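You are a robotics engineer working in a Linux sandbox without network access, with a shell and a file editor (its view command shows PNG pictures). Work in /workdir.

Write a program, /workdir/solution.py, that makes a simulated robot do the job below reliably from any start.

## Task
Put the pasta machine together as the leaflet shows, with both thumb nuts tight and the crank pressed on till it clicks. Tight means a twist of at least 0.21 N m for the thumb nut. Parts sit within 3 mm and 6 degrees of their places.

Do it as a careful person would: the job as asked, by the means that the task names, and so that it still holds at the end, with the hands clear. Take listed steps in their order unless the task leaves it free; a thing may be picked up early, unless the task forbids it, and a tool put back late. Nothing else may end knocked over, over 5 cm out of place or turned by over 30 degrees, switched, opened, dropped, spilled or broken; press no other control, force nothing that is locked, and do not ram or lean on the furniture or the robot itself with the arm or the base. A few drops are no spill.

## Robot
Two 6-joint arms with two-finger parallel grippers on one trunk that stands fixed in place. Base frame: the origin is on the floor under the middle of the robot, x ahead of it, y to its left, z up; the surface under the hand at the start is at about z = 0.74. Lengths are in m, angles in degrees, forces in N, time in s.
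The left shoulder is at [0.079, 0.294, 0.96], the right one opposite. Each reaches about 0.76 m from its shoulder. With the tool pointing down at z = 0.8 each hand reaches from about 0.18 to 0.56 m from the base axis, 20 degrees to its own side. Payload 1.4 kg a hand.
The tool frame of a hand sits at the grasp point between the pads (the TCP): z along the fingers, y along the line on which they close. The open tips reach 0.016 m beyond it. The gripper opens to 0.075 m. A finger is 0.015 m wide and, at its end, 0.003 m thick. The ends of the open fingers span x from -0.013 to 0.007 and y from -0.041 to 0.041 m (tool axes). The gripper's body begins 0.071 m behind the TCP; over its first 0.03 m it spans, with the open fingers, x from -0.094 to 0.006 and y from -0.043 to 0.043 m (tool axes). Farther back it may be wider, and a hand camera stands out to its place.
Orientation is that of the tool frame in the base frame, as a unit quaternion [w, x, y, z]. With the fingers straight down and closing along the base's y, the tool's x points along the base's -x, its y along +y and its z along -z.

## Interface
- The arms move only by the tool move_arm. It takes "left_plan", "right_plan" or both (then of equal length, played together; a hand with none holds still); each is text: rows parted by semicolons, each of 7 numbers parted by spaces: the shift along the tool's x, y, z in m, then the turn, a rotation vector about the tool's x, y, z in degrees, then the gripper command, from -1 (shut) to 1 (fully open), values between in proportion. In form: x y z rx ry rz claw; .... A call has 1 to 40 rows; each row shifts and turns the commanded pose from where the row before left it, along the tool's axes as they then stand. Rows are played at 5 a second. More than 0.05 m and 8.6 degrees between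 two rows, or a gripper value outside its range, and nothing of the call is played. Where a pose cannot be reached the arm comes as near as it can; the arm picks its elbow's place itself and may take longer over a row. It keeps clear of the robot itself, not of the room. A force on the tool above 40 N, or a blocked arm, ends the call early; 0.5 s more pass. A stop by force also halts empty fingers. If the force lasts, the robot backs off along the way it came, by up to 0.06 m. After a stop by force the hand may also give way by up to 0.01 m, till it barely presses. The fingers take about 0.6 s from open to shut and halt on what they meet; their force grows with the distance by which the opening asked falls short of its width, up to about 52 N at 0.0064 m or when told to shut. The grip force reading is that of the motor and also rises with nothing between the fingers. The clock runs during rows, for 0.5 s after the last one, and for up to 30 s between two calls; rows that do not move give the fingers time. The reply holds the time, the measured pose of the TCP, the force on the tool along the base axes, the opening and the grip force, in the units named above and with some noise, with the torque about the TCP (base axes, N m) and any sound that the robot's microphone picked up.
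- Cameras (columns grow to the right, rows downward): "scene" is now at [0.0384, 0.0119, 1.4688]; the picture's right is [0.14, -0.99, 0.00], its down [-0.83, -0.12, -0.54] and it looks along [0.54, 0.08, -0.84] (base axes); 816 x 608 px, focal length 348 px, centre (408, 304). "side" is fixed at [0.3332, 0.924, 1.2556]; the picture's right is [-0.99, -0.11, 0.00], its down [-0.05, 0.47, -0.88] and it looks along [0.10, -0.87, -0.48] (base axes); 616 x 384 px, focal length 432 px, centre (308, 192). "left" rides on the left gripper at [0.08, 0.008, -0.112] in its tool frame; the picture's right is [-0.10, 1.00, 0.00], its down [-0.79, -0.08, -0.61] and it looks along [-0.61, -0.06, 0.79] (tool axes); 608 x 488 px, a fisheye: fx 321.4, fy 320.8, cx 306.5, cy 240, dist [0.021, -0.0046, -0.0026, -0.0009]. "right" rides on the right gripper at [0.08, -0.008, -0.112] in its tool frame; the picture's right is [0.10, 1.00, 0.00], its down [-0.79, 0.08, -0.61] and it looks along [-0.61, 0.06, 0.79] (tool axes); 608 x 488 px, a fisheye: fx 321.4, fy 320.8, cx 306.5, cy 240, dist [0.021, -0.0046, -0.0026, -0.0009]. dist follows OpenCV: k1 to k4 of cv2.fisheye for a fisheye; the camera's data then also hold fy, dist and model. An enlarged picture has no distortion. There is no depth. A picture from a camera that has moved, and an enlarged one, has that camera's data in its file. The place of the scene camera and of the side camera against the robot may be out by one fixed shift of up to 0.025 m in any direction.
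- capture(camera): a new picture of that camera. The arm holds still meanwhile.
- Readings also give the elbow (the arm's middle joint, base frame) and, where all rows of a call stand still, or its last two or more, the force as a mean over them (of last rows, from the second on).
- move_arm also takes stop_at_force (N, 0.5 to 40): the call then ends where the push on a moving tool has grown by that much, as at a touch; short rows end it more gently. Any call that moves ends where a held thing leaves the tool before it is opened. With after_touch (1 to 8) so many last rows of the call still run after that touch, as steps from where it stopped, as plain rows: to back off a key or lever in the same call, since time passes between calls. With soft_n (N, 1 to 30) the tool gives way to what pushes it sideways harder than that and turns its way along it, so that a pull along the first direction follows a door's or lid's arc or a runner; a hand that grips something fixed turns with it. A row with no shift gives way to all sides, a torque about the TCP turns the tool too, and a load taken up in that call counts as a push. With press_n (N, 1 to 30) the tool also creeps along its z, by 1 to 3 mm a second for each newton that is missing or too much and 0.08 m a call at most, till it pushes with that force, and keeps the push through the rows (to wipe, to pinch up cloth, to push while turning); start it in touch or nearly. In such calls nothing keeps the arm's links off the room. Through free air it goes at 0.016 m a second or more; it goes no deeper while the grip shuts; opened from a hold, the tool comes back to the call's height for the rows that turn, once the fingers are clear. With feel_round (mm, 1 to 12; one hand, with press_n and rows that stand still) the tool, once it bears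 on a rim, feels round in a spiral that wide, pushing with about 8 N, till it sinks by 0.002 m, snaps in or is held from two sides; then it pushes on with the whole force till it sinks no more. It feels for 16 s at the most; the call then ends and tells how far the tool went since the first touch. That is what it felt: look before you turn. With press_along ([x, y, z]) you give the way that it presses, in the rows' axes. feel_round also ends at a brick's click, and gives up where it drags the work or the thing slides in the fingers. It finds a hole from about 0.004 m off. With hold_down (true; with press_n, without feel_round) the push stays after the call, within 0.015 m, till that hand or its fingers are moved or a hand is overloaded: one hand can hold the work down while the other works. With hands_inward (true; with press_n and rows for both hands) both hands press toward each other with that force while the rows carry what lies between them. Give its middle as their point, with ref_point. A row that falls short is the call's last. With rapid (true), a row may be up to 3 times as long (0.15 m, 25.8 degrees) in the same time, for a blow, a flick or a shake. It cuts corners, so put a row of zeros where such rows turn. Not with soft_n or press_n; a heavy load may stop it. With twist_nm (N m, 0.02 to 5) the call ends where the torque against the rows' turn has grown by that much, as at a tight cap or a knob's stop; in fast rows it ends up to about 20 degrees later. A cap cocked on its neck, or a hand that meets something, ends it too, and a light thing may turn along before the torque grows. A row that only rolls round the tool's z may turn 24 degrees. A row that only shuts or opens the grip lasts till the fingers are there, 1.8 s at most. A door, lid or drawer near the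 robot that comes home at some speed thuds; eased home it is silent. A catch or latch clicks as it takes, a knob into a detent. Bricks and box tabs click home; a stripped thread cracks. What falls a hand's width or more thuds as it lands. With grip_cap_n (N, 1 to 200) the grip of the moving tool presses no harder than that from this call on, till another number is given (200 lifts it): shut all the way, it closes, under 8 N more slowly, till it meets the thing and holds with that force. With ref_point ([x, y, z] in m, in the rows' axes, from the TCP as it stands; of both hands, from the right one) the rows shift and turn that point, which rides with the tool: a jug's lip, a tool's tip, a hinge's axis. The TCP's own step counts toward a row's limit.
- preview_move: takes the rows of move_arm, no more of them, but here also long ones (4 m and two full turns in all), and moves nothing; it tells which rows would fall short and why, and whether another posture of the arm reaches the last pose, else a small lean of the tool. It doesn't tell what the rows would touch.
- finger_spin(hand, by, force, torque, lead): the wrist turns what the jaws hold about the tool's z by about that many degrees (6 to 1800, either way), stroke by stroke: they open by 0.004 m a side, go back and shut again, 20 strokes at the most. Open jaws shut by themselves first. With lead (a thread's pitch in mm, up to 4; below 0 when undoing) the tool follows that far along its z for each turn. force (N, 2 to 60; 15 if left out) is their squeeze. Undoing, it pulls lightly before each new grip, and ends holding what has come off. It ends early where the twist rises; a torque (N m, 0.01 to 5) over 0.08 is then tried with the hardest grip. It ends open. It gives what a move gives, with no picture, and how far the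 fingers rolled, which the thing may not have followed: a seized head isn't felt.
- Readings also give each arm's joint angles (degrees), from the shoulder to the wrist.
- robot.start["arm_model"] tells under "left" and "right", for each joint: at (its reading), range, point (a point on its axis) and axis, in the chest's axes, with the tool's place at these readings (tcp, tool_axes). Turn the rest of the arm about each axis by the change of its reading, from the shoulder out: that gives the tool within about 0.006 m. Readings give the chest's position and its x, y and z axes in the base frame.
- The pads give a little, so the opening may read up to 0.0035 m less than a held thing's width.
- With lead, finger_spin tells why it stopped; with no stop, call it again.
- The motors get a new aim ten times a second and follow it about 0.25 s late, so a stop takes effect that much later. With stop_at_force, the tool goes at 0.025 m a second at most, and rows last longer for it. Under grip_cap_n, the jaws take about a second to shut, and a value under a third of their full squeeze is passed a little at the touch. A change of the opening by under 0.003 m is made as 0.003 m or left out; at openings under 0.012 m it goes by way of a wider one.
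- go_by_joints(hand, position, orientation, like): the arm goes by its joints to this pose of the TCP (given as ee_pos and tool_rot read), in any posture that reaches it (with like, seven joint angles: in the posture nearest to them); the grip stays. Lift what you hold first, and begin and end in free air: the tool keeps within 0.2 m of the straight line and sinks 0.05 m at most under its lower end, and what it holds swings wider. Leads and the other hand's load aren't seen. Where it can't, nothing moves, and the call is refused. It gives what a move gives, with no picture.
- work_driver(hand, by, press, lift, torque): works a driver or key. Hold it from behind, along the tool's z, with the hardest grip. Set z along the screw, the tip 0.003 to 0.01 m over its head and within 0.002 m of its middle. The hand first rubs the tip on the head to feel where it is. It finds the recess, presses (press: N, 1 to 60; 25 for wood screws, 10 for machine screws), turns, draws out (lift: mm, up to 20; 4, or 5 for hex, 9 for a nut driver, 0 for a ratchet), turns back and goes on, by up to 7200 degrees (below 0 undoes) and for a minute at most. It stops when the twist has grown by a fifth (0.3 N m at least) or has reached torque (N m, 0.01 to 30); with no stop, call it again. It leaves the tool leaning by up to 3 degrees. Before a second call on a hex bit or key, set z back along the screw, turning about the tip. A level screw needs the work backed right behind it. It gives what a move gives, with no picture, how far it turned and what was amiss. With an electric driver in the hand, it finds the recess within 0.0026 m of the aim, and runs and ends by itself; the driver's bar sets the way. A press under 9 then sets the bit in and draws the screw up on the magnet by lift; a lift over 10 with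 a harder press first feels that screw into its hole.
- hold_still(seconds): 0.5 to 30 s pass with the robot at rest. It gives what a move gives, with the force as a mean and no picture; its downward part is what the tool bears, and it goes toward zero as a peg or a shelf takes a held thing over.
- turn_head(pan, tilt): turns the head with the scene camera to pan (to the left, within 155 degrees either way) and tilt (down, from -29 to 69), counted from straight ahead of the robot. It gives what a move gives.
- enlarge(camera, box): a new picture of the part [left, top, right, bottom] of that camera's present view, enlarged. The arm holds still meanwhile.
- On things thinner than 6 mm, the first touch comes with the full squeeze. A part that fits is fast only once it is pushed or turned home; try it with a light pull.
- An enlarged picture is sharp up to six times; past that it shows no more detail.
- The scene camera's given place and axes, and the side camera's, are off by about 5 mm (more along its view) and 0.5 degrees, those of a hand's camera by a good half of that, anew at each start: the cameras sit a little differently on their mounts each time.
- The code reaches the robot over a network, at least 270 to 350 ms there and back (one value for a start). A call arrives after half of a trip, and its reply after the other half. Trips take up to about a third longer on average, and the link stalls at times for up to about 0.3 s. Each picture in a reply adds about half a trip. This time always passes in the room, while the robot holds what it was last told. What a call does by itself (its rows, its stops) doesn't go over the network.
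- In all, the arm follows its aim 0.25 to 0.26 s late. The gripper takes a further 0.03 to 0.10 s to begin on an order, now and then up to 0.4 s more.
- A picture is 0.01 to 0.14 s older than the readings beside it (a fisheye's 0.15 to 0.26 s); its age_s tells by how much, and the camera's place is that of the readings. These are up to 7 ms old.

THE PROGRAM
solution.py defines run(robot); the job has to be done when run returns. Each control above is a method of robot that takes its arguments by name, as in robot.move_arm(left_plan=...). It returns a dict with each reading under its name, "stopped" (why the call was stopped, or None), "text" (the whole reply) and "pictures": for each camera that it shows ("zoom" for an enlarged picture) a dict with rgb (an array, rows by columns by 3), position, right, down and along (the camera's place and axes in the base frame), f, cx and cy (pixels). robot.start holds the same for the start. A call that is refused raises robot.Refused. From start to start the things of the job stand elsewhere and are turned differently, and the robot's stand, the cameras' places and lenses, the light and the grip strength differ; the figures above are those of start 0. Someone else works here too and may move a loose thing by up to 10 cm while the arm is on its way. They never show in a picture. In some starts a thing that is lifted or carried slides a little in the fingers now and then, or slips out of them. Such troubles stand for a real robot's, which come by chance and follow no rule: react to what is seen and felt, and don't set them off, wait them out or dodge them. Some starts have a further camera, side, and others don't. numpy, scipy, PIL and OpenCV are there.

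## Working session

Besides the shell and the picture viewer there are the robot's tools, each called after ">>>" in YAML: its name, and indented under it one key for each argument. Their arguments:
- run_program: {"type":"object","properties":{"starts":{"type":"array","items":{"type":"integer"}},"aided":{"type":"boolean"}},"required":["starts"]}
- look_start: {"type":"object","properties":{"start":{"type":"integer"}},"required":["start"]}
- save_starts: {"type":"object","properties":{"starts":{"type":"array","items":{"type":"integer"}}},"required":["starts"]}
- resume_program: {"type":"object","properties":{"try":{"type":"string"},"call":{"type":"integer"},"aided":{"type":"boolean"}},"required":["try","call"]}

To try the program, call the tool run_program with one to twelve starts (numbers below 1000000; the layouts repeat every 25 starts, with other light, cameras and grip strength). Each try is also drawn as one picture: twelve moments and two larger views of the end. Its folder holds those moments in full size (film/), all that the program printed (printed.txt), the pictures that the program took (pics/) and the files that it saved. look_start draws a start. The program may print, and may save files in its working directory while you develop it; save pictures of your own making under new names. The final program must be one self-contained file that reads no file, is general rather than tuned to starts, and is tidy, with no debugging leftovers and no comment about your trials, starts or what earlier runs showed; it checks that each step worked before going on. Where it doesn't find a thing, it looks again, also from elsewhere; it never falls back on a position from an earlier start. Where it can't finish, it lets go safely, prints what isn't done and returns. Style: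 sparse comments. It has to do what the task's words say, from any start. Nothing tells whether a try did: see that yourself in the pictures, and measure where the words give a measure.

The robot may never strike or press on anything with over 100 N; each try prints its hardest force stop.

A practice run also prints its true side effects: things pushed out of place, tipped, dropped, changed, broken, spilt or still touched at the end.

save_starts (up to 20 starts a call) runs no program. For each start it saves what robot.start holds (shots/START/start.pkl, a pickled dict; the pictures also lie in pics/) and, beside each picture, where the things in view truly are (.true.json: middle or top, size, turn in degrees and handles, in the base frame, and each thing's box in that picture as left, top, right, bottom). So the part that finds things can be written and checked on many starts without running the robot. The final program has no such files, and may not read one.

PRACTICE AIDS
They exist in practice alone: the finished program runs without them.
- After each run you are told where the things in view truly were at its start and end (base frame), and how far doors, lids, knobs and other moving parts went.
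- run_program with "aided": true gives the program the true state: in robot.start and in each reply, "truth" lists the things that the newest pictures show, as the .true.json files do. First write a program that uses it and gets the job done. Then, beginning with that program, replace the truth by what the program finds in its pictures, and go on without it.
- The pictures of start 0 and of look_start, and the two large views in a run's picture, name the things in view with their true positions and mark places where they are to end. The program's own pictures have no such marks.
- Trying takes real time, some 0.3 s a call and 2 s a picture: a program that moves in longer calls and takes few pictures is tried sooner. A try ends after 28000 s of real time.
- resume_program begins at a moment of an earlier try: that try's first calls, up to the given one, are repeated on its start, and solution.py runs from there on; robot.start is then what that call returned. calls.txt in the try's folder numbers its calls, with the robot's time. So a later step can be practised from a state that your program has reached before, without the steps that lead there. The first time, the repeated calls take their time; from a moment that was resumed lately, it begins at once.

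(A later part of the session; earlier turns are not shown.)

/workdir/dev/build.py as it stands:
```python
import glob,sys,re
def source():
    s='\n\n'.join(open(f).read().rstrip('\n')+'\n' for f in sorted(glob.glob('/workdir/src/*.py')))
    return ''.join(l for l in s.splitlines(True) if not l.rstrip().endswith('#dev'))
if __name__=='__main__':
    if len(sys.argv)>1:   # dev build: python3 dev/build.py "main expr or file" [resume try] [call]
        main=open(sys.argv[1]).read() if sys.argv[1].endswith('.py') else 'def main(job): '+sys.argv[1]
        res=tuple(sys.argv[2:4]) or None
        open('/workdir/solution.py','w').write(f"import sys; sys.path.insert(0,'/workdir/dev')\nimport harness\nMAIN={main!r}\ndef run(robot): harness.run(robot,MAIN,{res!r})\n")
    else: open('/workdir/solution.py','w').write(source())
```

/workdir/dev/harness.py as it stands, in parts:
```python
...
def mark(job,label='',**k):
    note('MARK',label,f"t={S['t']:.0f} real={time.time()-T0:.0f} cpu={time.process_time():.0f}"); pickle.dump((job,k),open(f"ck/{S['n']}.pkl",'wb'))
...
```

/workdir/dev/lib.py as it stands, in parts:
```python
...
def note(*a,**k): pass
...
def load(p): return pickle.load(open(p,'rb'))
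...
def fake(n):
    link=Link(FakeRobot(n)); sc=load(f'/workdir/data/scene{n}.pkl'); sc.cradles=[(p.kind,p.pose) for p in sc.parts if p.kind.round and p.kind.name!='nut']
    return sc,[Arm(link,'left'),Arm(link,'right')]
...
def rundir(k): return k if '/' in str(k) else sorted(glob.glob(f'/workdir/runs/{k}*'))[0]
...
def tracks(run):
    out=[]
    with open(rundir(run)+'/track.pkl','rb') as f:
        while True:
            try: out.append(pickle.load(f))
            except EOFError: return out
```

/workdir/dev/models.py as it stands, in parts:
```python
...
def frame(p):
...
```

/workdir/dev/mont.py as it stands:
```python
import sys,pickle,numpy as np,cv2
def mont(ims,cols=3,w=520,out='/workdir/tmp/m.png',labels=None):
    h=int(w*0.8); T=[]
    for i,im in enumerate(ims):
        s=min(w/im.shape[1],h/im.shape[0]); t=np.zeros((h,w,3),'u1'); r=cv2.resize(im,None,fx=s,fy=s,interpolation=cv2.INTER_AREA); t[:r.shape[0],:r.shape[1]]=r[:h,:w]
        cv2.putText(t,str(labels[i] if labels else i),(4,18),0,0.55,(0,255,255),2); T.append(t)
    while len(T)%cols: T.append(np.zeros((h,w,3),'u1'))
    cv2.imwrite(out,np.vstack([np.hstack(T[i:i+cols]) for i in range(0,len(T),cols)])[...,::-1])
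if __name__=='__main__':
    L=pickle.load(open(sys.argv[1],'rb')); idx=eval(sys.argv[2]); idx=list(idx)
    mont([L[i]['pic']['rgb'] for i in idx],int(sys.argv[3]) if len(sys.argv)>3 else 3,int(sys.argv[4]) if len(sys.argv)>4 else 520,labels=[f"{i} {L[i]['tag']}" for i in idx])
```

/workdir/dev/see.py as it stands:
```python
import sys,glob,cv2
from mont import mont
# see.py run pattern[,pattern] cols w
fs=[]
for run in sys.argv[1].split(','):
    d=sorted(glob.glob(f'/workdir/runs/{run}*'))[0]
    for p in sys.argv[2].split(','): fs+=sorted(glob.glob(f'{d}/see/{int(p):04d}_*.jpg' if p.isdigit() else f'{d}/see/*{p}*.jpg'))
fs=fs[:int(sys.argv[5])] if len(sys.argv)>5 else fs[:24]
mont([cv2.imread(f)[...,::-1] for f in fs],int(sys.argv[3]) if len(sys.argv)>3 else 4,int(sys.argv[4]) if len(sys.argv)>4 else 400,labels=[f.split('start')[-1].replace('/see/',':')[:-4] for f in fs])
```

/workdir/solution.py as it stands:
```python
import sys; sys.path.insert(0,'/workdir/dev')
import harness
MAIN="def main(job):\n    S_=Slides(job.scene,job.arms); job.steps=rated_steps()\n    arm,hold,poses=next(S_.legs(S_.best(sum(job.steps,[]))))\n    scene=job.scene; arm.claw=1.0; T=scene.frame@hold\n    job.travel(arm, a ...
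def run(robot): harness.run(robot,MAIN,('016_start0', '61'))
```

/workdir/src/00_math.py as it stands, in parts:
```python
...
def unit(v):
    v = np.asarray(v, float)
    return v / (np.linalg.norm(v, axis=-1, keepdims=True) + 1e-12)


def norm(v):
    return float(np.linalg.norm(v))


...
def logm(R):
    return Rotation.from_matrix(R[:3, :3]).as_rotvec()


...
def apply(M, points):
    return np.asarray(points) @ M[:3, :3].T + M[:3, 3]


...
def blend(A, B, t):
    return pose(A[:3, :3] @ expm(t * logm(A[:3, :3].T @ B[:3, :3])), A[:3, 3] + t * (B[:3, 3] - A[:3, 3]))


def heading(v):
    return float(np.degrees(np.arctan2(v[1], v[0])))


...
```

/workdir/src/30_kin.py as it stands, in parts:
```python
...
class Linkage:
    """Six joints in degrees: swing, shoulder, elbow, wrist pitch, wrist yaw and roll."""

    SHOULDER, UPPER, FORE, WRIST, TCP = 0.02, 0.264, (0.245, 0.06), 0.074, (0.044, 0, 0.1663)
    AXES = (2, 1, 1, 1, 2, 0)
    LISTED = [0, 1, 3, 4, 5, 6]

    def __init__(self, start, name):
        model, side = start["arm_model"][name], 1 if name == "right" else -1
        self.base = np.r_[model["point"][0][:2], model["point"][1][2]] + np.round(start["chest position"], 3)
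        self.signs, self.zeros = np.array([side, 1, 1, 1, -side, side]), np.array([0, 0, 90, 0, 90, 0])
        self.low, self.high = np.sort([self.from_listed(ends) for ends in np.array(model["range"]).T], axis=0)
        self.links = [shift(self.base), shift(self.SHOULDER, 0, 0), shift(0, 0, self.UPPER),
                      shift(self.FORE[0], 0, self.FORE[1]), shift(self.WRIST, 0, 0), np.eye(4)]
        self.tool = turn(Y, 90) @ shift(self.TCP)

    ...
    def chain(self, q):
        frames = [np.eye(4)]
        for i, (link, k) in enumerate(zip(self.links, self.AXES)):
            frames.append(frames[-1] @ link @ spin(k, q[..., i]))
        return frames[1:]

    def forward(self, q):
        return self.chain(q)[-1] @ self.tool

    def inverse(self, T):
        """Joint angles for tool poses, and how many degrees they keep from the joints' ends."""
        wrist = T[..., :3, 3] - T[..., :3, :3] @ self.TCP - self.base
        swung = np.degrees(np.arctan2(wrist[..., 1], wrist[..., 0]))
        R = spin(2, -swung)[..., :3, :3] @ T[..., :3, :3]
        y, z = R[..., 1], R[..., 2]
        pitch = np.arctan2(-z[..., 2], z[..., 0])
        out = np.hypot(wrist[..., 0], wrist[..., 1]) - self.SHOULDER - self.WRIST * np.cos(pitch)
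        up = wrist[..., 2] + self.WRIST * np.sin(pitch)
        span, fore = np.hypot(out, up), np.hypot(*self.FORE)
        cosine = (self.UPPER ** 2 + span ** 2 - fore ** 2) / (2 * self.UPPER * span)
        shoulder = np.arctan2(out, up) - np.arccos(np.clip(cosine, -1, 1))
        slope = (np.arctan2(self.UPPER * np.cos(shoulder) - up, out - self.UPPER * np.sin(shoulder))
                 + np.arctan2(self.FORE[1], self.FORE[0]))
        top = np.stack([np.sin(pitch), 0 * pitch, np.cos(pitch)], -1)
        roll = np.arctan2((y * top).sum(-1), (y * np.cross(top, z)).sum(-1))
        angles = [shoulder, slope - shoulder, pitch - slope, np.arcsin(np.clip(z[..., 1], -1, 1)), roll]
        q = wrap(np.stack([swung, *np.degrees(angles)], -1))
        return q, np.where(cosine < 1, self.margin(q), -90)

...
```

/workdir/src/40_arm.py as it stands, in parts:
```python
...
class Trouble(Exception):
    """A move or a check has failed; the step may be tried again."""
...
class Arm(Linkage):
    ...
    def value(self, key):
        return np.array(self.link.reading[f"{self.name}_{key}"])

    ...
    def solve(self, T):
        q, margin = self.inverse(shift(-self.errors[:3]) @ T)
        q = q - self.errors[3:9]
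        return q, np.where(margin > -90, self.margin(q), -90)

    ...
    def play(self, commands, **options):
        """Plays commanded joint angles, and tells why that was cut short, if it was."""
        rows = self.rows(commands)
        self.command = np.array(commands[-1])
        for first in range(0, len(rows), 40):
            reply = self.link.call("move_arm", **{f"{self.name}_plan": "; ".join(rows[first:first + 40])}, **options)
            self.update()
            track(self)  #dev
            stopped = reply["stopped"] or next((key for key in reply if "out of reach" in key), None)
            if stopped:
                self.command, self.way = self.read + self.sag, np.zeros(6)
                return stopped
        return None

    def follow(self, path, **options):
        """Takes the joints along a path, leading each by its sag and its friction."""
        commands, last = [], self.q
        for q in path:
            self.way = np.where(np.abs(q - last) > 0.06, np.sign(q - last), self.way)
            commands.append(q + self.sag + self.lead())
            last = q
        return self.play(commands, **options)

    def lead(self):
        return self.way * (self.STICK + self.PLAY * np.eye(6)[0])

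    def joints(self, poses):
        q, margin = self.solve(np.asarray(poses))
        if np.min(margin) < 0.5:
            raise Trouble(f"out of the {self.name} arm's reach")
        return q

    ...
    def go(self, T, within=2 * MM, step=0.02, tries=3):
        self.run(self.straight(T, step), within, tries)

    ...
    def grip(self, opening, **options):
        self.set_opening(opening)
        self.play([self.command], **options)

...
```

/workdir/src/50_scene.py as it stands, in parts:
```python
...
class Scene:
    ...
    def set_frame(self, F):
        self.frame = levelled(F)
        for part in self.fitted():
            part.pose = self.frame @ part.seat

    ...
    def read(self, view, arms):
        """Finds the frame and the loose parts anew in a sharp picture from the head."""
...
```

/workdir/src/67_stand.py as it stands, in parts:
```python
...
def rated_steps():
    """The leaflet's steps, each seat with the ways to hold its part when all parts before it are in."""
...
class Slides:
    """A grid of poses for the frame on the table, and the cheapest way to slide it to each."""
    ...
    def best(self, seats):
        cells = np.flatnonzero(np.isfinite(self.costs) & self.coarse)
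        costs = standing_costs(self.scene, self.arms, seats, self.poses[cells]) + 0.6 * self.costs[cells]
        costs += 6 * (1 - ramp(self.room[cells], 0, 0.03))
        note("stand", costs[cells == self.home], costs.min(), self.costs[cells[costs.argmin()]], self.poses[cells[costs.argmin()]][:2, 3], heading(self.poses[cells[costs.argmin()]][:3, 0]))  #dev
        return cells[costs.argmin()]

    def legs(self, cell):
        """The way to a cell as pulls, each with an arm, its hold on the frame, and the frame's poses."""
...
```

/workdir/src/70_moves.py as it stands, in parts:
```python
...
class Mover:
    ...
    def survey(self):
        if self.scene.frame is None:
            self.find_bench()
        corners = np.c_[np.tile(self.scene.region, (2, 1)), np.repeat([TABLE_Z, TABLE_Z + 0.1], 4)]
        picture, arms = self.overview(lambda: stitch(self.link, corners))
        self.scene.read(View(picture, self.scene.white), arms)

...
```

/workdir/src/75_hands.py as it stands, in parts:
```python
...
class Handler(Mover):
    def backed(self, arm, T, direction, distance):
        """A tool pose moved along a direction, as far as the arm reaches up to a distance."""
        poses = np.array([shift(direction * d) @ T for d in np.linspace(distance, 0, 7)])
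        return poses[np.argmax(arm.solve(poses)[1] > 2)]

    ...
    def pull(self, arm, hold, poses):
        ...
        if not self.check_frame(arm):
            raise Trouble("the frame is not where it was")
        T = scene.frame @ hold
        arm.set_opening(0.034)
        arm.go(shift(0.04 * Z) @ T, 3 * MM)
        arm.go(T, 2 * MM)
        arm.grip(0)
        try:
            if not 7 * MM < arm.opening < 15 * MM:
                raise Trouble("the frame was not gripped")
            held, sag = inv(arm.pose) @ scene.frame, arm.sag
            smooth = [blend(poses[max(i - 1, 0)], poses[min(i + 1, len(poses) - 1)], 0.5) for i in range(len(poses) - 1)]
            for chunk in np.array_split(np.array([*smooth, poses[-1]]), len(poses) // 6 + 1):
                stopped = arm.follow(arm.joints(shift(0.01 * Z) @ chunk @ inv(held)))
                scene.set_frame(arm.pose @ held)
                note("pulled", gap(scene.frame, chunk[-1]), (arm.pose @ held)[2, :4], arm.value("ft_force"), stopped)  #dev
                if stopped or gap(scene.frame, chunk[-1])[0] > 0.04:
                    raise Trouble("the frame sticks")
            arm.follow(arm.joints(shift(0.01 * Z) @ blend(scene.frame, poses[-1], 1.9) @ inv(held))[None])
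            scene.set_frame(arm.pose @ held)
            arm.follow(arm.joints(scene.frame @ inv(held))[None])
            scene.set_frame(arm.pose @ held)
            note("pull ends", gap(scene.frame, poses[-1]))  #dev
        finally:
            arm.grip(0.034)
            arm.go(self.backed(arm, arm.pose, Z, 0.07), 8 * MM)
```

```bash
cd /workdir; cat runs/018*/log.txt; cd dev; python3 - <<'E'
from lib import *
tr=tracks('018'); sc,arms=fake(0)
A=[];B=[]
for t in tr:
    a=[x for x in arms if x.name==t['name']][0]; q=t['read']; T=a.forward(q)
    J=np.array([np.r_[(M-T)[:3,3],logm(M@inv(T))]/np.radians(.01) for M in a.forward(q+.01*np.eye(6))]).T
    A.append(np.radians(t['cmd']-q)); B.append(-J.T@t['w'])
A=np.array(A);B=np.array(B); print(tr[-1]['name'],tr[-1]['read'])
for i in range(6):
    c=np.polyfit(A[3:,i],B[3:,i],1); print(i,c,np.std(np.polyval(c,A[3:,i])-B[3:,i]))
E
```

```text
61 stand [369.86] 101.73 9.82 [0.40 0.09] 95.65
64 SEE frame 0.55 (0.003109 0.55)
68 MARK gripped t=138 real=15 cpu=5
69 J0 [2.00 0.00 0.00 0.00 0.00 0.00] [0.29 -0.01 0.05 -0.05 -0.32 0.21] [0.02 0.26 -0.13] [-1.40 -6.00 0.20] [0.95 -0.11 -0.02]
70 J0 [-2.00 0.00 0.00 0.00 0.00 0.00] [-0.55 0.04 -0.06 0.02 0.20 -0.01] [-0.97 -2.72 0.03] [-0.50 2.90 0.00] [-0.21 0.04 -0.07]
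71 J1 [0.00 2.00 0.00 0.00 0.00 0.00] [-0.12 0.21 -0.09 0.00 0.28 0.01] [-0.54 -1.47 -1.17] [-4.30 0.80 4.00] [0.09 -0.42 0.03]
72 J1 [0.00 -2.00 0.00 0.00 0.00 0.00] [-0.08 -0.37 0.45 -0.45 0.27 0.10] [-0.39 -1.13 1.07] [3.00 -3.00 -2.90] [0.54 0.34 0.06]
73 J2 [0.00 0.00 2.00 0.00 0.00 0.00] [-0.10 -0.80 1.73 -1.79 0.28 0.11] [-0.87 -0.88 -0.82] [-0.60 -1.50 3.00] [0.61 0.04 0.07]
74 J2 [0.00 0.00 -2.00 0.00 0.00 0.00] [-0.07 0.20 -0.44 0.43 0.26 0.02] [-0.31 -1.20 0.32] [-4.30 1.40 -2.30] [-0.16 -0.43 -0.12]
75 J3 [0.00 0.00 0.00 4.00 0.00 0.00] [-0.06 0.21 -0.39 0.59 0.19 0.08] [-1.20 -0.84 -0.14] [2.70 -4.40 0.40] [0.21 -0.02 -0.07]
76 J3 [0.00 0.00 0.00 -4.00 0.00 0.00] [-0.05 0.06 -0.07 -0.07 0.14 0.09] [-0.05 -1.48 -0.04] [-0.70 -1.60 1.80] [0.09 -0.29 -0.01]
77 J4 [0.00 0.00 0.00 0.00 6.00 0.00] [-0.21 -0.07 0.14 -0.08 0.93 -0.08] [0.11 0.85 0.14] [1.60 -2.30 -0.30] [-0.29 0.48 -0.23]
78 J4 [0.00 0.00 0.00 0.00 -6.00 0.00] [0.21 -0.07 0.14 -0.18 -1.10 0.29] [-1.02 -2.50 -0.11] [-1.80 -0.40 1.10] [0.72 -0.32 0.09]
79 J5 [0.00 0.00 0.00 0.00 0.00 6.00] [0.18 0.03 -0.07 0.02 -0.62 1.00] [-0.44 -0.70 0.01] [-0.80 -2.30 0.90] [0.21 0.31 0.82]
80 J5 [0.00 0.00 0.00 0.00 0.00 -6.00] [-0.07 -0.01 0.00 0.00 0.21 -0.61] [0.40 0.39 0.09] [0.20 -1.00 0.10] [0.39 -0.26 -0.83]
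81 zero [0.00 0.00 0.00 0.00 0.00 0.00] [-0.07 -0.07 0.05 -0.07 0.00 0.02] [0.23 0.26 0.31] [1.70 -2.40 -0.60] [0.36 0.16 0.06]
82 up10 [-0.00 -1.05 -1.50 1.70 -0.17 0.07] [-0.12 -0.14 -0.06 0.12 0.19 -0.03] [0.35 0.55 1.33] [7.30 -2.20 -5.60] [0.33 0.49 -0.07]
83 up20 [-0.00 -1.62 -2.88 3.66 -0.17 0.07] [-0.05 -0.10 -0.14 0.23 0.08 0.03] [0.12 0.34 1.31] [-1.50 1.00 -10.10] [0.26 0.12 -0.03]
84 up30 [-0.00 -2.11 -4.39 5.65 -0.17 0.07] [0.05 -0.11 -0.57 2.23 -0.12 -1.29] [-5.52 1.29 2.09] [-5.10 1.40 -14.00] [-0.02 -0.29 0.09]
85 up40 [-0.00 -2.52 -6.01 7.69 0.23 0.47] [0.19 0.41 -2.04 4.45 -0.40 -1.35] [-8.01 1.52 3.77] [-3.40 1.20 -16.50] [-0.16 -0.24 0.18]
86 up50 [-0.00 -2.86 -7.75 9.76 0.23 0.47] [0.25 1.33 -4.28 7.31 -0.63 -1.61] [-9.80 1.88 5.78] [-1.90 -0.50 -16.90] [-0.14 -0.11 0.20]
87 zero [0.00 0.00 0.00 0.00 0.00 0.00] [0.48 -0.05 -0.37 3.18 -0.91 -1.41] [-10.25 3.40 -0.04] [-4.90 1.50 3.90] [0.31 -0.01 0.20]
87 MARK end t=168 real=48 cpu=5
87 mem 187
left [-23.7862  39.433  -10.6056  43.2645   9.3038 -29.4078]
0 [73.1131 -0.0444] 0.40172618158810175
1 [117.9061  -0.2208] 1.0955194122399259
2 [79.7296 -0.3352] 0.5802223279292684
3 [-3.7188 -0.1868] 0.6533721859271241
4 [7.7299 0.0016] 0.15883930039069896
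5 [ 8.5695 -0.0493] 0.08206246784314263
```

```bash
cd /workdir/dev; python3 - <<'E'
from lib import *
tr=tracks('018'); sc,arms=fake(0)
Js=[];D=[];W=[]
for t in tr:
    a=[x for x in arms if x.name==t['name']][0]; q=t['read']; T=a.forward(q)
    J=np.array([np.r_[(M-T)[:3,3],logm(M@inv(T))]/np.radians(.01) for M in a.forward(q+.01*np.eye(6))]).T
    d=np.radians(t['cmd']-q)
    print(t['n'],np.round(-J.T@t['w'],2),np.round(d*[80,80,80,10,10,10],2),t['w'][:3],np.round(-np.linalg.solve(J.T,d*[80,80,80,10,10,10]),1))
print(arms[0].link.robot.start['text'][:1500])
E
```

```text
62 [-0.25  0.15  1.21  1.01 -0.2  -0.1 ] [-0.65 -0.47  0.42  0.06  0.02 -0.03] [ 0.9 -4.1  0.9] [ 2.2 -3.6  1.6  0.7  0.4  0.1]
63 [0.3  0.56 0.36 0.01 0.12 0.02] [-0.22  0.43 -1.12  0.02  0.08 -0.02] [-0.2 -0.6  1.4] [-9.6  5.4 -4.9 -1.3 -2.6 -0.3]
65 [ 0.23  0.05  0.02 -0.06  0.06 -0.03] [ 0.37  0.31  0.52 -0.08  0.06  0.02] [-0.1 -0.4  0.3] [ 2.  -1.9  2.1  0.4  0.7  0.1]
66 [-0.09  0.74  0.78  0.36 -0.05  0.03] [ 0.44  0.02  0.61 -0.06 -0.01  0.03] [ 1.3 -0.4  1.5] [ 3.5 -2.9  2.1  0.6  1.1  0.2]
67 [0.53 0.73 0.47 0.05 0.17 0.01] [ 0.44  0.03  0.96 -0.14 -0.02 -0.01] [-0.3 -1.   1.7] [ 5.6 -3.9  2.7  0.9  1.6  0.2]
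68 [ 0.66 -0.14  0.07 -0.18 -0.03 -0.19] [ 0.63  0.07  0.59 -0.03  0.01 -0.03] [ 0.9 -1.7  0.6] [ 2.8 -2.8  1.5  0.6  0.8  0.1]
69 [ 2.93 -0.07  0.13  0.    0.17 -0.13] [ 3.01  0.09  0.52 -0.02  0.07 -0.07] [-1.4 -6.   0.2] [ 0.3 -7.2  1.4  1.3  0.4  0.1]
70 [-1.11 -0.12 -0.46 -0.35 -0.19 -0.11] [-1.39  0.02  0.67 -0.04 -0.02 -0.03] [-0.5  2.9  0. ] [5.3 0.8 1.6 0.  1.3 0. ]
71 [ 0.43  1.74  0.2  -0.48 -0.13 -0.05] [ 0.79  2.57  0.71 -0.03 -0.03 -0.03] [-4.3  0.8  4. ] [-5.6  0.7  4.6 -0.2 -1.1 -0.1]
72 [ 0.7  -1.46 -0.16  0.27 -0.06 -0.02] [ 0.74 -2.2  -0.04  0.05 -0.03 -0.05] [ 3.  -3.  -2.9] [ 6.9 -5.  -2.7  1.1  1.5  0.2]
73 [ 0.7   1.1   0.62 -0.11 -0.29 -0.12] [ 0.76  1.2   0.96  0.28 -0.03 -0.05] [-0.6 -1.5  3. ] [ 0.2 -1.8  2.6  0.3 -0.1 -0. ]
74 [ 0.31 -1.06 -1.59 -0.73  0.1  -0.12] [ 0.73 -0.2  -1.59 -0.11 -0.03 -0.03] [-4.3  1.4 -2.3] [-9.4  2.8 -3.5 -0.7 -2.3 -0.2]
75 [1.5  0.56 1.36 0.98 0.33 0.06] [ 0.71 -0.22  1.13  0.56 -0.02 -0.04] [ 2.7 -4.4  0.4] [ 5.8 -4.2  0.4  0.7  0.9  0.1]
76 [0.85 1.06 0.76 0.32 0.09 0.03] [ 0.7  -0.01  0.69 -0.72 -0.01 -0.05] [-0.7 -1.6  1.8] [ 5.3 -4.5  3.9  1.3  2.2  0.3]
77 [ 0.94 -0.21  0.34  0.25  0.77 -0.  ] [ 0.93  0.18  0.4  -0.02  0.9  -0.02] [ 1.6 -2.3 -0.3] [ 1.3 -2.1  1.1 -0.3  0.8 -0.2]
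78 [ 0.43  0.35 -0.13 -0.3  -0.59 -0.18] [ 0.34  0.18  0.4  -0.   -0.84 -0.08] [-1.8 -0.4  1.1] [ 1.3 -2.   1.1  1.1  0.1  0.3]
79 [ 0.35  0.07 -0.04 -0.28  0.05  0.77] [ 0.38  0.04  0.68 -0.04  0.12  0.84] [-0.8 -2.3  0.9] [ 3.1 -4.2  1.7  0.5  1.1  0.9]
80 [ 1.23  0.18  0.29  0.22  0.   -0.87] [ 0.73  0.09  0.58 -0.03 -0.02 -0.97] [ 0.2 -1.   0.1] [ 3.5 -1.3  1.5  0.7  0.8 -0.8]
81 [ 0.68 -0.31  0.31  0.28 -0.    0.02] [ 0.73  0.17  0.51 -0.02  0.01 -0.03] [ 1.7 -2.4 -0.6] [ 1.9 -2.6  1.4  0.5  0.6  0.1]
82 [-0.34 -2.39  0.09  0.95 -0.16 -0.08] [ 0.79 -1.2  -1.42  0.25 -0.05 -0.01] [ 7.3 -2.2 -5.6] [-5.5  0.9 -5.3 -0.4 -1.8 -0.1]
83 [-0.13 -5.04 -3.71 -1.14 -0.13 -0.19] [ 0.69 -2.05 -3.24  0.57 -0.03 -0.02] [ -1.5   1.  -10.1] [-14.2   5.6 -11.5  -1.6  -4.5  -0.5]
84 [ 0.25 -6.61 -5.34 -1.58  0.1   0.  ] [ 0.55 -2.72 -4.74  0.57  0.    0.21] [ -5.1   1.4 -14. ] [-21.1   8.7 -15.7  -2.5  -6.3  -0.4]
85 [-0.07 -7.53 -5.46 -1.2   0.14  0.16] [ 0.36 -4.02 -4.94  0.53  0.12  0.29] [ -3.4   1.2 -16.5] [-17.8   7.4 -17.6  -2.3  -5.4  -0.3]
86 [ 0.37 -7.6  -4.98 -0.74  0.33  0.25] [ 0.28 -5.78 -4.26  0.4   0.16  0.33] [ -1.9  -0.5 -16.9] [ -7.    2.3 -17.3  -1.1  -2.5   0. ]
87 [ 0.05  1.11 -0.58 -1.2  -0.26 -0.01] [-0.04  0.14  1.11 -0.59  0.17  0.22] [-4.9  1.5  3.9] [ 7.6 -4.1  4.7  1.   2.7  0.4]
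time: 0.0
left_ee_pos: [0.3384, 0.2073, 0.9867]
left_tool_rot: [0.004, -0.001, 1.0, 0.003]
left_ft_force: [-0.9, 0.3, 0.4]
left_ft_torque: [-0.02, -0.02, -0.05]
left_finger_gap: 0.075
left_finger_force: 0.1
left_joint angles: [16.2, 13.6, 0.0, 87.8, 78.3, 90.4, 16.3]
left_elbow: [0.1391, 0.277, 1.217]
right_ee_pos: [0.2795, -0.4376, 0.984]
right_tool_rot: [-0.001, 0.002, 1.0, -0.01]
right_ft_force: [0.2, -0.7, 0.7]
right_ft_torque: [0.01, -0.04, 0.01]
right_finger_gap: 0.075
right_finger_force: 0.1
right_joint angles: [-27.0, 5.1, 0.0, 98.4, 76.1, 91.1, -26.8]
right_elbow: [0.0989, -0.32, 1.2228]
chest position: [-0.0001, 0.0002, 0.9599]
chest axes: [[1.0, 0.0, 0.0], [0.0, 1.0, 0.0], [0.0, 0.0, 1.0]]
head pan, tilt: [8.0, 57.2]
```

```bash
cd /workdir; python3 - <<'E'
p='src/30_kin.py'; s=open(p).read()
s=s.replace("""    LISTED = [0, 1, 3, 4, 5, 6]
""","""    LISTED = [0, 1, 3, 4, 5, 6]
    STIFFNESS = np.radians([80, 80, 80, 10, 10, 10])
""")
s=s.replace("""    def inverse(self, T):""",'''    def deflection(self, q, force, point):
        """How far the joints' commands must lead for the hand to exert a force at a point (tool axes)."""
        frames = self.chain(q)
        place = apply(frames[-1] @ self.tool, point)
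        return np.array([M[:3, k] @ np.cross(place - M[:3, 3], force) for M, k in zip(frames, self.AXES)]) / self.STIFFNESS

    def inverse(self, T):''')
open(p,'w').write(s)

p='src/40_arm.py'; s=open(p).read()
s=s.replace("""                self.command, self.way = self.read + self.sag, np.zeros(6)""","""                self.command, self.way = self.read + self.sag + self.bearing(self.read), np.zeros(6)""")
s=s.replace('''    def follow(self, path, **options):
        """Takes the joints along a path, leading each by its sag and its friction."""
        commands, last = [], self.q
        for q in path:
            self.way = np.where(np.abs(q - last) > 0.06, np.sign(q - last), self.way)
            commands.append(q + self.sag + self.lead())
            last = q
        return self.play(commands, **options)
''','''    def follow(self, path, forces=None, **options):
        """Takes the joints along a path, leading each by its sag, its friction, and the forces to exert on the way."""
        commands, last = [], self.q
        for q, exerted in zip(path, forces or itertools.repeat(())):
            self.way = np.where(np.abs(q - last) > 0.06, np.sign(q - last), self.way)
            commands.append(q + self.sag + self.lead() + self.bearing(q, exerted))
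            last = q
        return self.play(commands, **options)

    def bearing(self, q, forces=()):
        if self.load:
            kind = self.load.part.kind
            forces = [*forces, (WEIGHTS[kind.name] * Z, apply(self.load.pose, kind.shape.middle))]
        return sum(self.deflection(q, force, point) for force, point in forces)
''')
open(p,'w').write(s)

p='src/15_parts.py'; s=open(p).read()
s+='''WEIGHTS = {"guard": 1.0, "grooved roller": 2.0, "feed table": 0.5, "drive roller": 2.0, "smooth roller": 2.0,
           "keeper": 0.5, "crank": 0.5, "block": 0.3, "gear": 0.1, "nut": 0.2}
'''
open(p,'w').write(s)

p='src/75_hands.py'; s=open(p).read()
i=s.index("        try:\n            if not 7 * MM")
s=s[:i]+'''        try:
            if not 7 * MM < arm.opening < 15 * MM:
                raise Trouble("the frame was not gripped")
            self.drag(arm, poses, np.array([-np.sign(hold[0, 3]) * FRAME.hi[0], 0, 0]))
        finally:
            arm.follow([arm.q] * 2)
            arm.grip(0.034)
            arm.go(self.backed(arm, arm.pose, Z, 0.07), 8 * MM)

    def drag(self, arm, poses, heel):
        """Takes most of the weight off the gripped side, so that the frame slides on its far edge, the heel."""
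        scene, held = self.scene, inv(arm.pose) @ self.scene.frame
        poses = [blend(poses[max(i - 1, 0)], poses[i + 1], 0.5) for i in range(1, len(poses) - 1)] + [poses[-1]]
        lift, pull, done = 11.0, 5.0, 0
        for _ in range(2 * len(poses) + 6):
            chunk, before = np.array(poses[done:done + 3]), scene.frame
            moves = np.diff([apply(M, heel) for M in (before, *chunk)], axis=0)
            forces = [[(lift * Z, np.zeros(3)), (pull * move / max(norm(move), 0.01), apply(held, heel))] for move in moves]
            stopped = arm.follow(arm.joints(chunk @ inv(held)), forces)
            scene.set_frame(arm.pose @ held)
            rise = apply(arm.pose @ held, -heel)[2] - TABLE_Z
            lag = (apply(chunk[-1], heel) - apply(scene.frame, heel)) @ unit(moves[-1])
            distance, degrees = gap(scene.frame, chunk[-1])
            note("pulled", done, len(poses), distance / MM, degrees, rise / MM, lag / MM, lift, pull, (arm.pose @ held)[2, :3], arm.value("ft_force"), stopped)  #dev
            if stopped or distance > 0.07:
                break
            lift = np.clip(lift + np.clip((3 * MM - rise) * 300, -2, 1), 5, 14)
            pull = np.clip(pull + 100 * lag, 2, 12)
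            if done + 3 >= len(poses) and distance < 8 * MM and degrees < 4:
                return
            done = min(done + (3 if distance < 0.025 and degrees < 15 else 2 if distance < 0.04 else 0), len(poses) - 1)
        if gap(scene.frame, poses[-1])[0] > 0.02:
            raise Trouble("the frame sticks")
'''
open(p,'w').write(s)
E
cat > dev/m1.py <<'E'
def main(job):
    job.steps=rated_steps(); S_=Slides(job.scene,job.arms)
    for arm,hold,poses in S_.legs(S_.best(sum(job.steps,[]))): job.pull(arm,hold,poses); mark(job,'pulled')
    job.survey(); mark(job,'survey')
E
python3 dev/build.py dev/m1.py 016_start0 61
```

```text
(no output)
```

>>> resume_program:
  try: "016_start0"
  call: 61

```text
start 0: the program ran to its end; ended at 161 s after 18 calls; force stops 0; side effects: none; picture: runs/019_start0/film.png
truly, at the start (base frame, m): pasta machine frame middle [0.523, 0.063, 0.823], turned -84.0 degrees; drive roller middle [0.452, 0.382, 0.769], turned 1.0 degrees; smooth roller middle [0.514, 0.39, 0.769], turned 1.0 degrees; grooved roller middle [0.576, 0.391, 0.769], turned 1.0 degrees; grooved roller middle [0.638, 0.392, 0.769], turned 1.0 degrees; gear middle [0.372, 0.493, 0.764], turned 1.0 degrees; gear middle [0.373, 0.441, 0.764], turned 1.0 degrees; gear middle [0.374, 0.389, 0.764], turned 1.0 degrees; gear middle [0.375, 0.337, 0.764], turned 1.0 degrees; bearing block middle [0.562, -0.267, 0.763], turned -104.0 degrees; bearing block middle [0.412, -0.158, 0.763], turned 140.0 degrees; bearing block middle [0.34, -0.199, 0.763], turned 123.0 degrees; bearing block middle [0.35, -0.097, 0.754], turned 16.0 degrees; keeper bar middle [0.611, -0.121, 0.756], turned -117.0 degrees; keeper bar middle [0.674,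 -0.321, 0.756], turned 156.0 degrees; feed table middle [0.482, -0.18, 0.763], turned -90.0 degrees
truly, at the end (base frame, m): pasta machine frame middle [0.462, 0.058, 0.823], turned 179.0 degrees; drive roller middle [0.452, 0.382, 0.769], turned 1.0 degrees; smooth roller middle [0.514, 0.39, 0.769], turned 1.0 degrees; grooved roller middle [0.576, 0.391, 0.769], turned 1.0 degrees; grooved roller middle [0.638, 0.392, 0.769], turned 1.0 degrees; gear middle [0.372, 0.493, 0.764], turned 1.0 degrees; gear middle [0.373, 0.441, 0.764], turned 1.0 degrees; gear middle [0.374, 0.389, 0.764], turned 1.0 degrees; gear middle [0.375, 0.337, 0.764], turned 1.0 degrees; bearing block middle [0.562, -0.267, 0.763], turned -104.0 degrees; bearing block middle [0.412, -0.158, 0.763], turned 140.0 degrees; bearing block middle [0.34, -0.199, 0.763], turned 123.0 degrees; bearing block middle [0.35, -0.097, 0.754], turned 16.0 degrees; keeper bar middle [0.611, -0.121, 0.756], turned -117.0 degrees; keeper bar middle [0.674, -0.321, 0.756], turned 156.0 degrees; feed table middle [0.482, -0.18, 0.763], turned -90.0 degrees
Traceback (most recent call last):
  File "/workdir/dev/harness.py", line 48, in run
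    try: g['main'](job)
         ~~~~~~~~~^^^^^
  File "<string>", line 3, in main
  File "/workdir/src/75_hands.py", line 134, in pull
    raise Trouble("the frame is not where it was")
lib.Trouble: the frame is not where it was
```

```bash
cd /workdir; cat runs/019*/log.txt
```

```text
61 stand [369.86] 101.73 9.82 [0.40 0.09] 95.65
64 SEE frame 0.55 (0.002516 0.46)
68 pulled 0 12 24.10 1.21 1.17 18.79 11.00 5.00 [0.03 0.06 1.00] [16.50 -4.40 -12.50] None
69 pulled 3 12 13.97 3.40 -2.64 -5.05 11.55 6.88 [0.02 -0.04 1.00] [-0.10 -3.90 -9.40] None
70 pulled 6 12 27.10 8.76 -5.10 -10.33 12.55 6.37 [0.05 -0.09 0.99] [-5.50 -1.70 -12.80] None
71 pulled 8 12 13.72 2.47 8.17 18.12 13.55 5.34 [-0.02 0.02 1.00] [2.60 -6.90 -12.90] None
72 pulled 11 12 6.22 4.52 2.67 3.64 12.00 7.15 [0.00 -0.03 1.00] [3.30 -11.10 -7.80] None
73 pulled 11 12 8.87 4.06 2.60 12.18 12.10 7.52 [0.02 0.01 1.00] [-9.40 -1.60 -13.50] None
74 pulled 11 12 6.49 0.95 5.14 -3.54 12.22 8.73 [-0.02 -0.03 1.00] [9.20 -14.70 -7.30] None
77 MARK pulled t=154 real=31 cpu=5
79 SEE frame 0.20 (0.02254 4.94)
79 Traceback (most recent call last):
  File "/workdir/dev/harness.py", line 48, in run
    try: g['main'](job)
         ~~~~~~~~~^^^^^
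  File "<string>", line 3, in main
  File "/workdir/src/75_hands.py", line 134, in pull
    raise Trouble("the frame is not where it was")
lib.Trouble: the frame is not where it was

79 MARK end t=160 real=35 cpu=5
79 mem 186
```

```bash
cd /workdir; rm -f tmp/m.png; python3 dev/see.py 019 frame 2 600; cd dev; python3 - <<'E'
from lib import *
job,_=load(rundir('019')+'/ck/77.pkl'); print(job.scene.frame[:2,3],heading(job.scene.frame[:3,0]))
for t in tracks('019'): print(t['n'],t['gap'],t['grip'],t['cmd']-t['read'],t['pose'][:3,3],t['pose'][:3,2])
E
```

```text
[0.4647 0.0843] 171.60885670751054
62 0.075 0.0 [-0.3822 -0.5536  0.3815  0.2294 -0.0001 -0.312 ] [ 0.0355 -0.5363  0.9859] [ 0.011  -0.0361 -0.9993]
63 0.075 0.0 [-0.1147  0.5189 -0.7911  0.4879  0.5627 -0.195 ] [0.4956 0.1133 0.9383] [ 0.3748  0.0257 -0.9267]
65 0.0343 0.1 [ 0.0374  0.2123  0.3717 -0.224   0.6042 -0.1334] [0.4975 0.1187 0.8939] [ 0.3684  0.0416 -0.9287]
66 0.0343 0.0 [-0.0641  0.1646  0.5891 -0.8506  0.3427  0.0174] [0.4946 0.1165 0.8533] [ 0.3675  0.0446 -0.929 ]
67 0.0119 51.8 [ 0.0106  0.3033  0.2929 -0.2844  0.5375 -0.1321] [0.4951 0.1151 0.8533] [ 0.3724  0.0383 -0.9273]
68 0.0122 51.7 [-1.1558 -3.5979  0.4084  8.9063 -3.829   3.3679] [0.4807 0.1192 0.8548] [ 0.4263  0.0093 -0.9045]
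69 0.0165 51.6 [-0.2217 -2.0952 -0.305   7.4807 -3.825   9.9971] [0.4651 0.1309 0.8528] [ 0.3084 -0.1424 -0.9405]
70 0.0231 51.5 [-1.1718 -2.5513 -1.079   4.5595 -2.4791 12.2069] [0.4833 0.1371 0.8528] [ 0.1346 -0.2625 -0.9555]
71 0.0145 51.8 [ 0.8999 -3.0857 -1.1825  8.0393  2.1587  6.7575] [0.5107 0.0971 0.86  ] [ 0.0698 -0.3853 -0.9202]
72 0.0179 51.8 [ 1.1912 -2.8448 -1.3274  6.4401  5.5035 10.0548] [0.5134 0.0977 0.8567] [-0.0319 -0.3411 -0.9395]
73 0.0139 51.9 [ 0.5607 -3.3001 -1.5351  3.1103  1.5388  6.5705] [0.5089 0.0882 0.857 ] [-0.0534 -0.377  -0.9247]
74 0.015 51.3 [ 2.8262 -3.4585 -1.3419 -0.0094 10.2652  9.6038] [0.5143 0.0938 0.858 ] [-0.0372 -0.345  -0.9379]
75 0.0126 51.9 [ 0.3795  0.3777 -0.3902  1.0393  1.19    5.4609] [0.5119 0.0912 0.856 ] [-0.0309 -0.3614 -0.9319]
76 0.0337 0.2 [ 0.31    0.3729 -0.4231  0.5119  1.2211  0.7722] [0.5132 0.0916 0.8557] [-0.0396 -0.3583 -0.9328]
77 0.0337 0.1 [ 0.1814  0.2377 -0.0017  0.113   0.5332  0.1737] [0.5154 0.0912 0.9258] [-0.0324 -0.3632 -0.9312]
78 0.075 0.1 [-0.0803 -0.0937 -0.2144  0.1445  0.5344 -0.1132] [0.3856 0.1142 0.9357] [-0.0024  0.0003 -1.    ]
```

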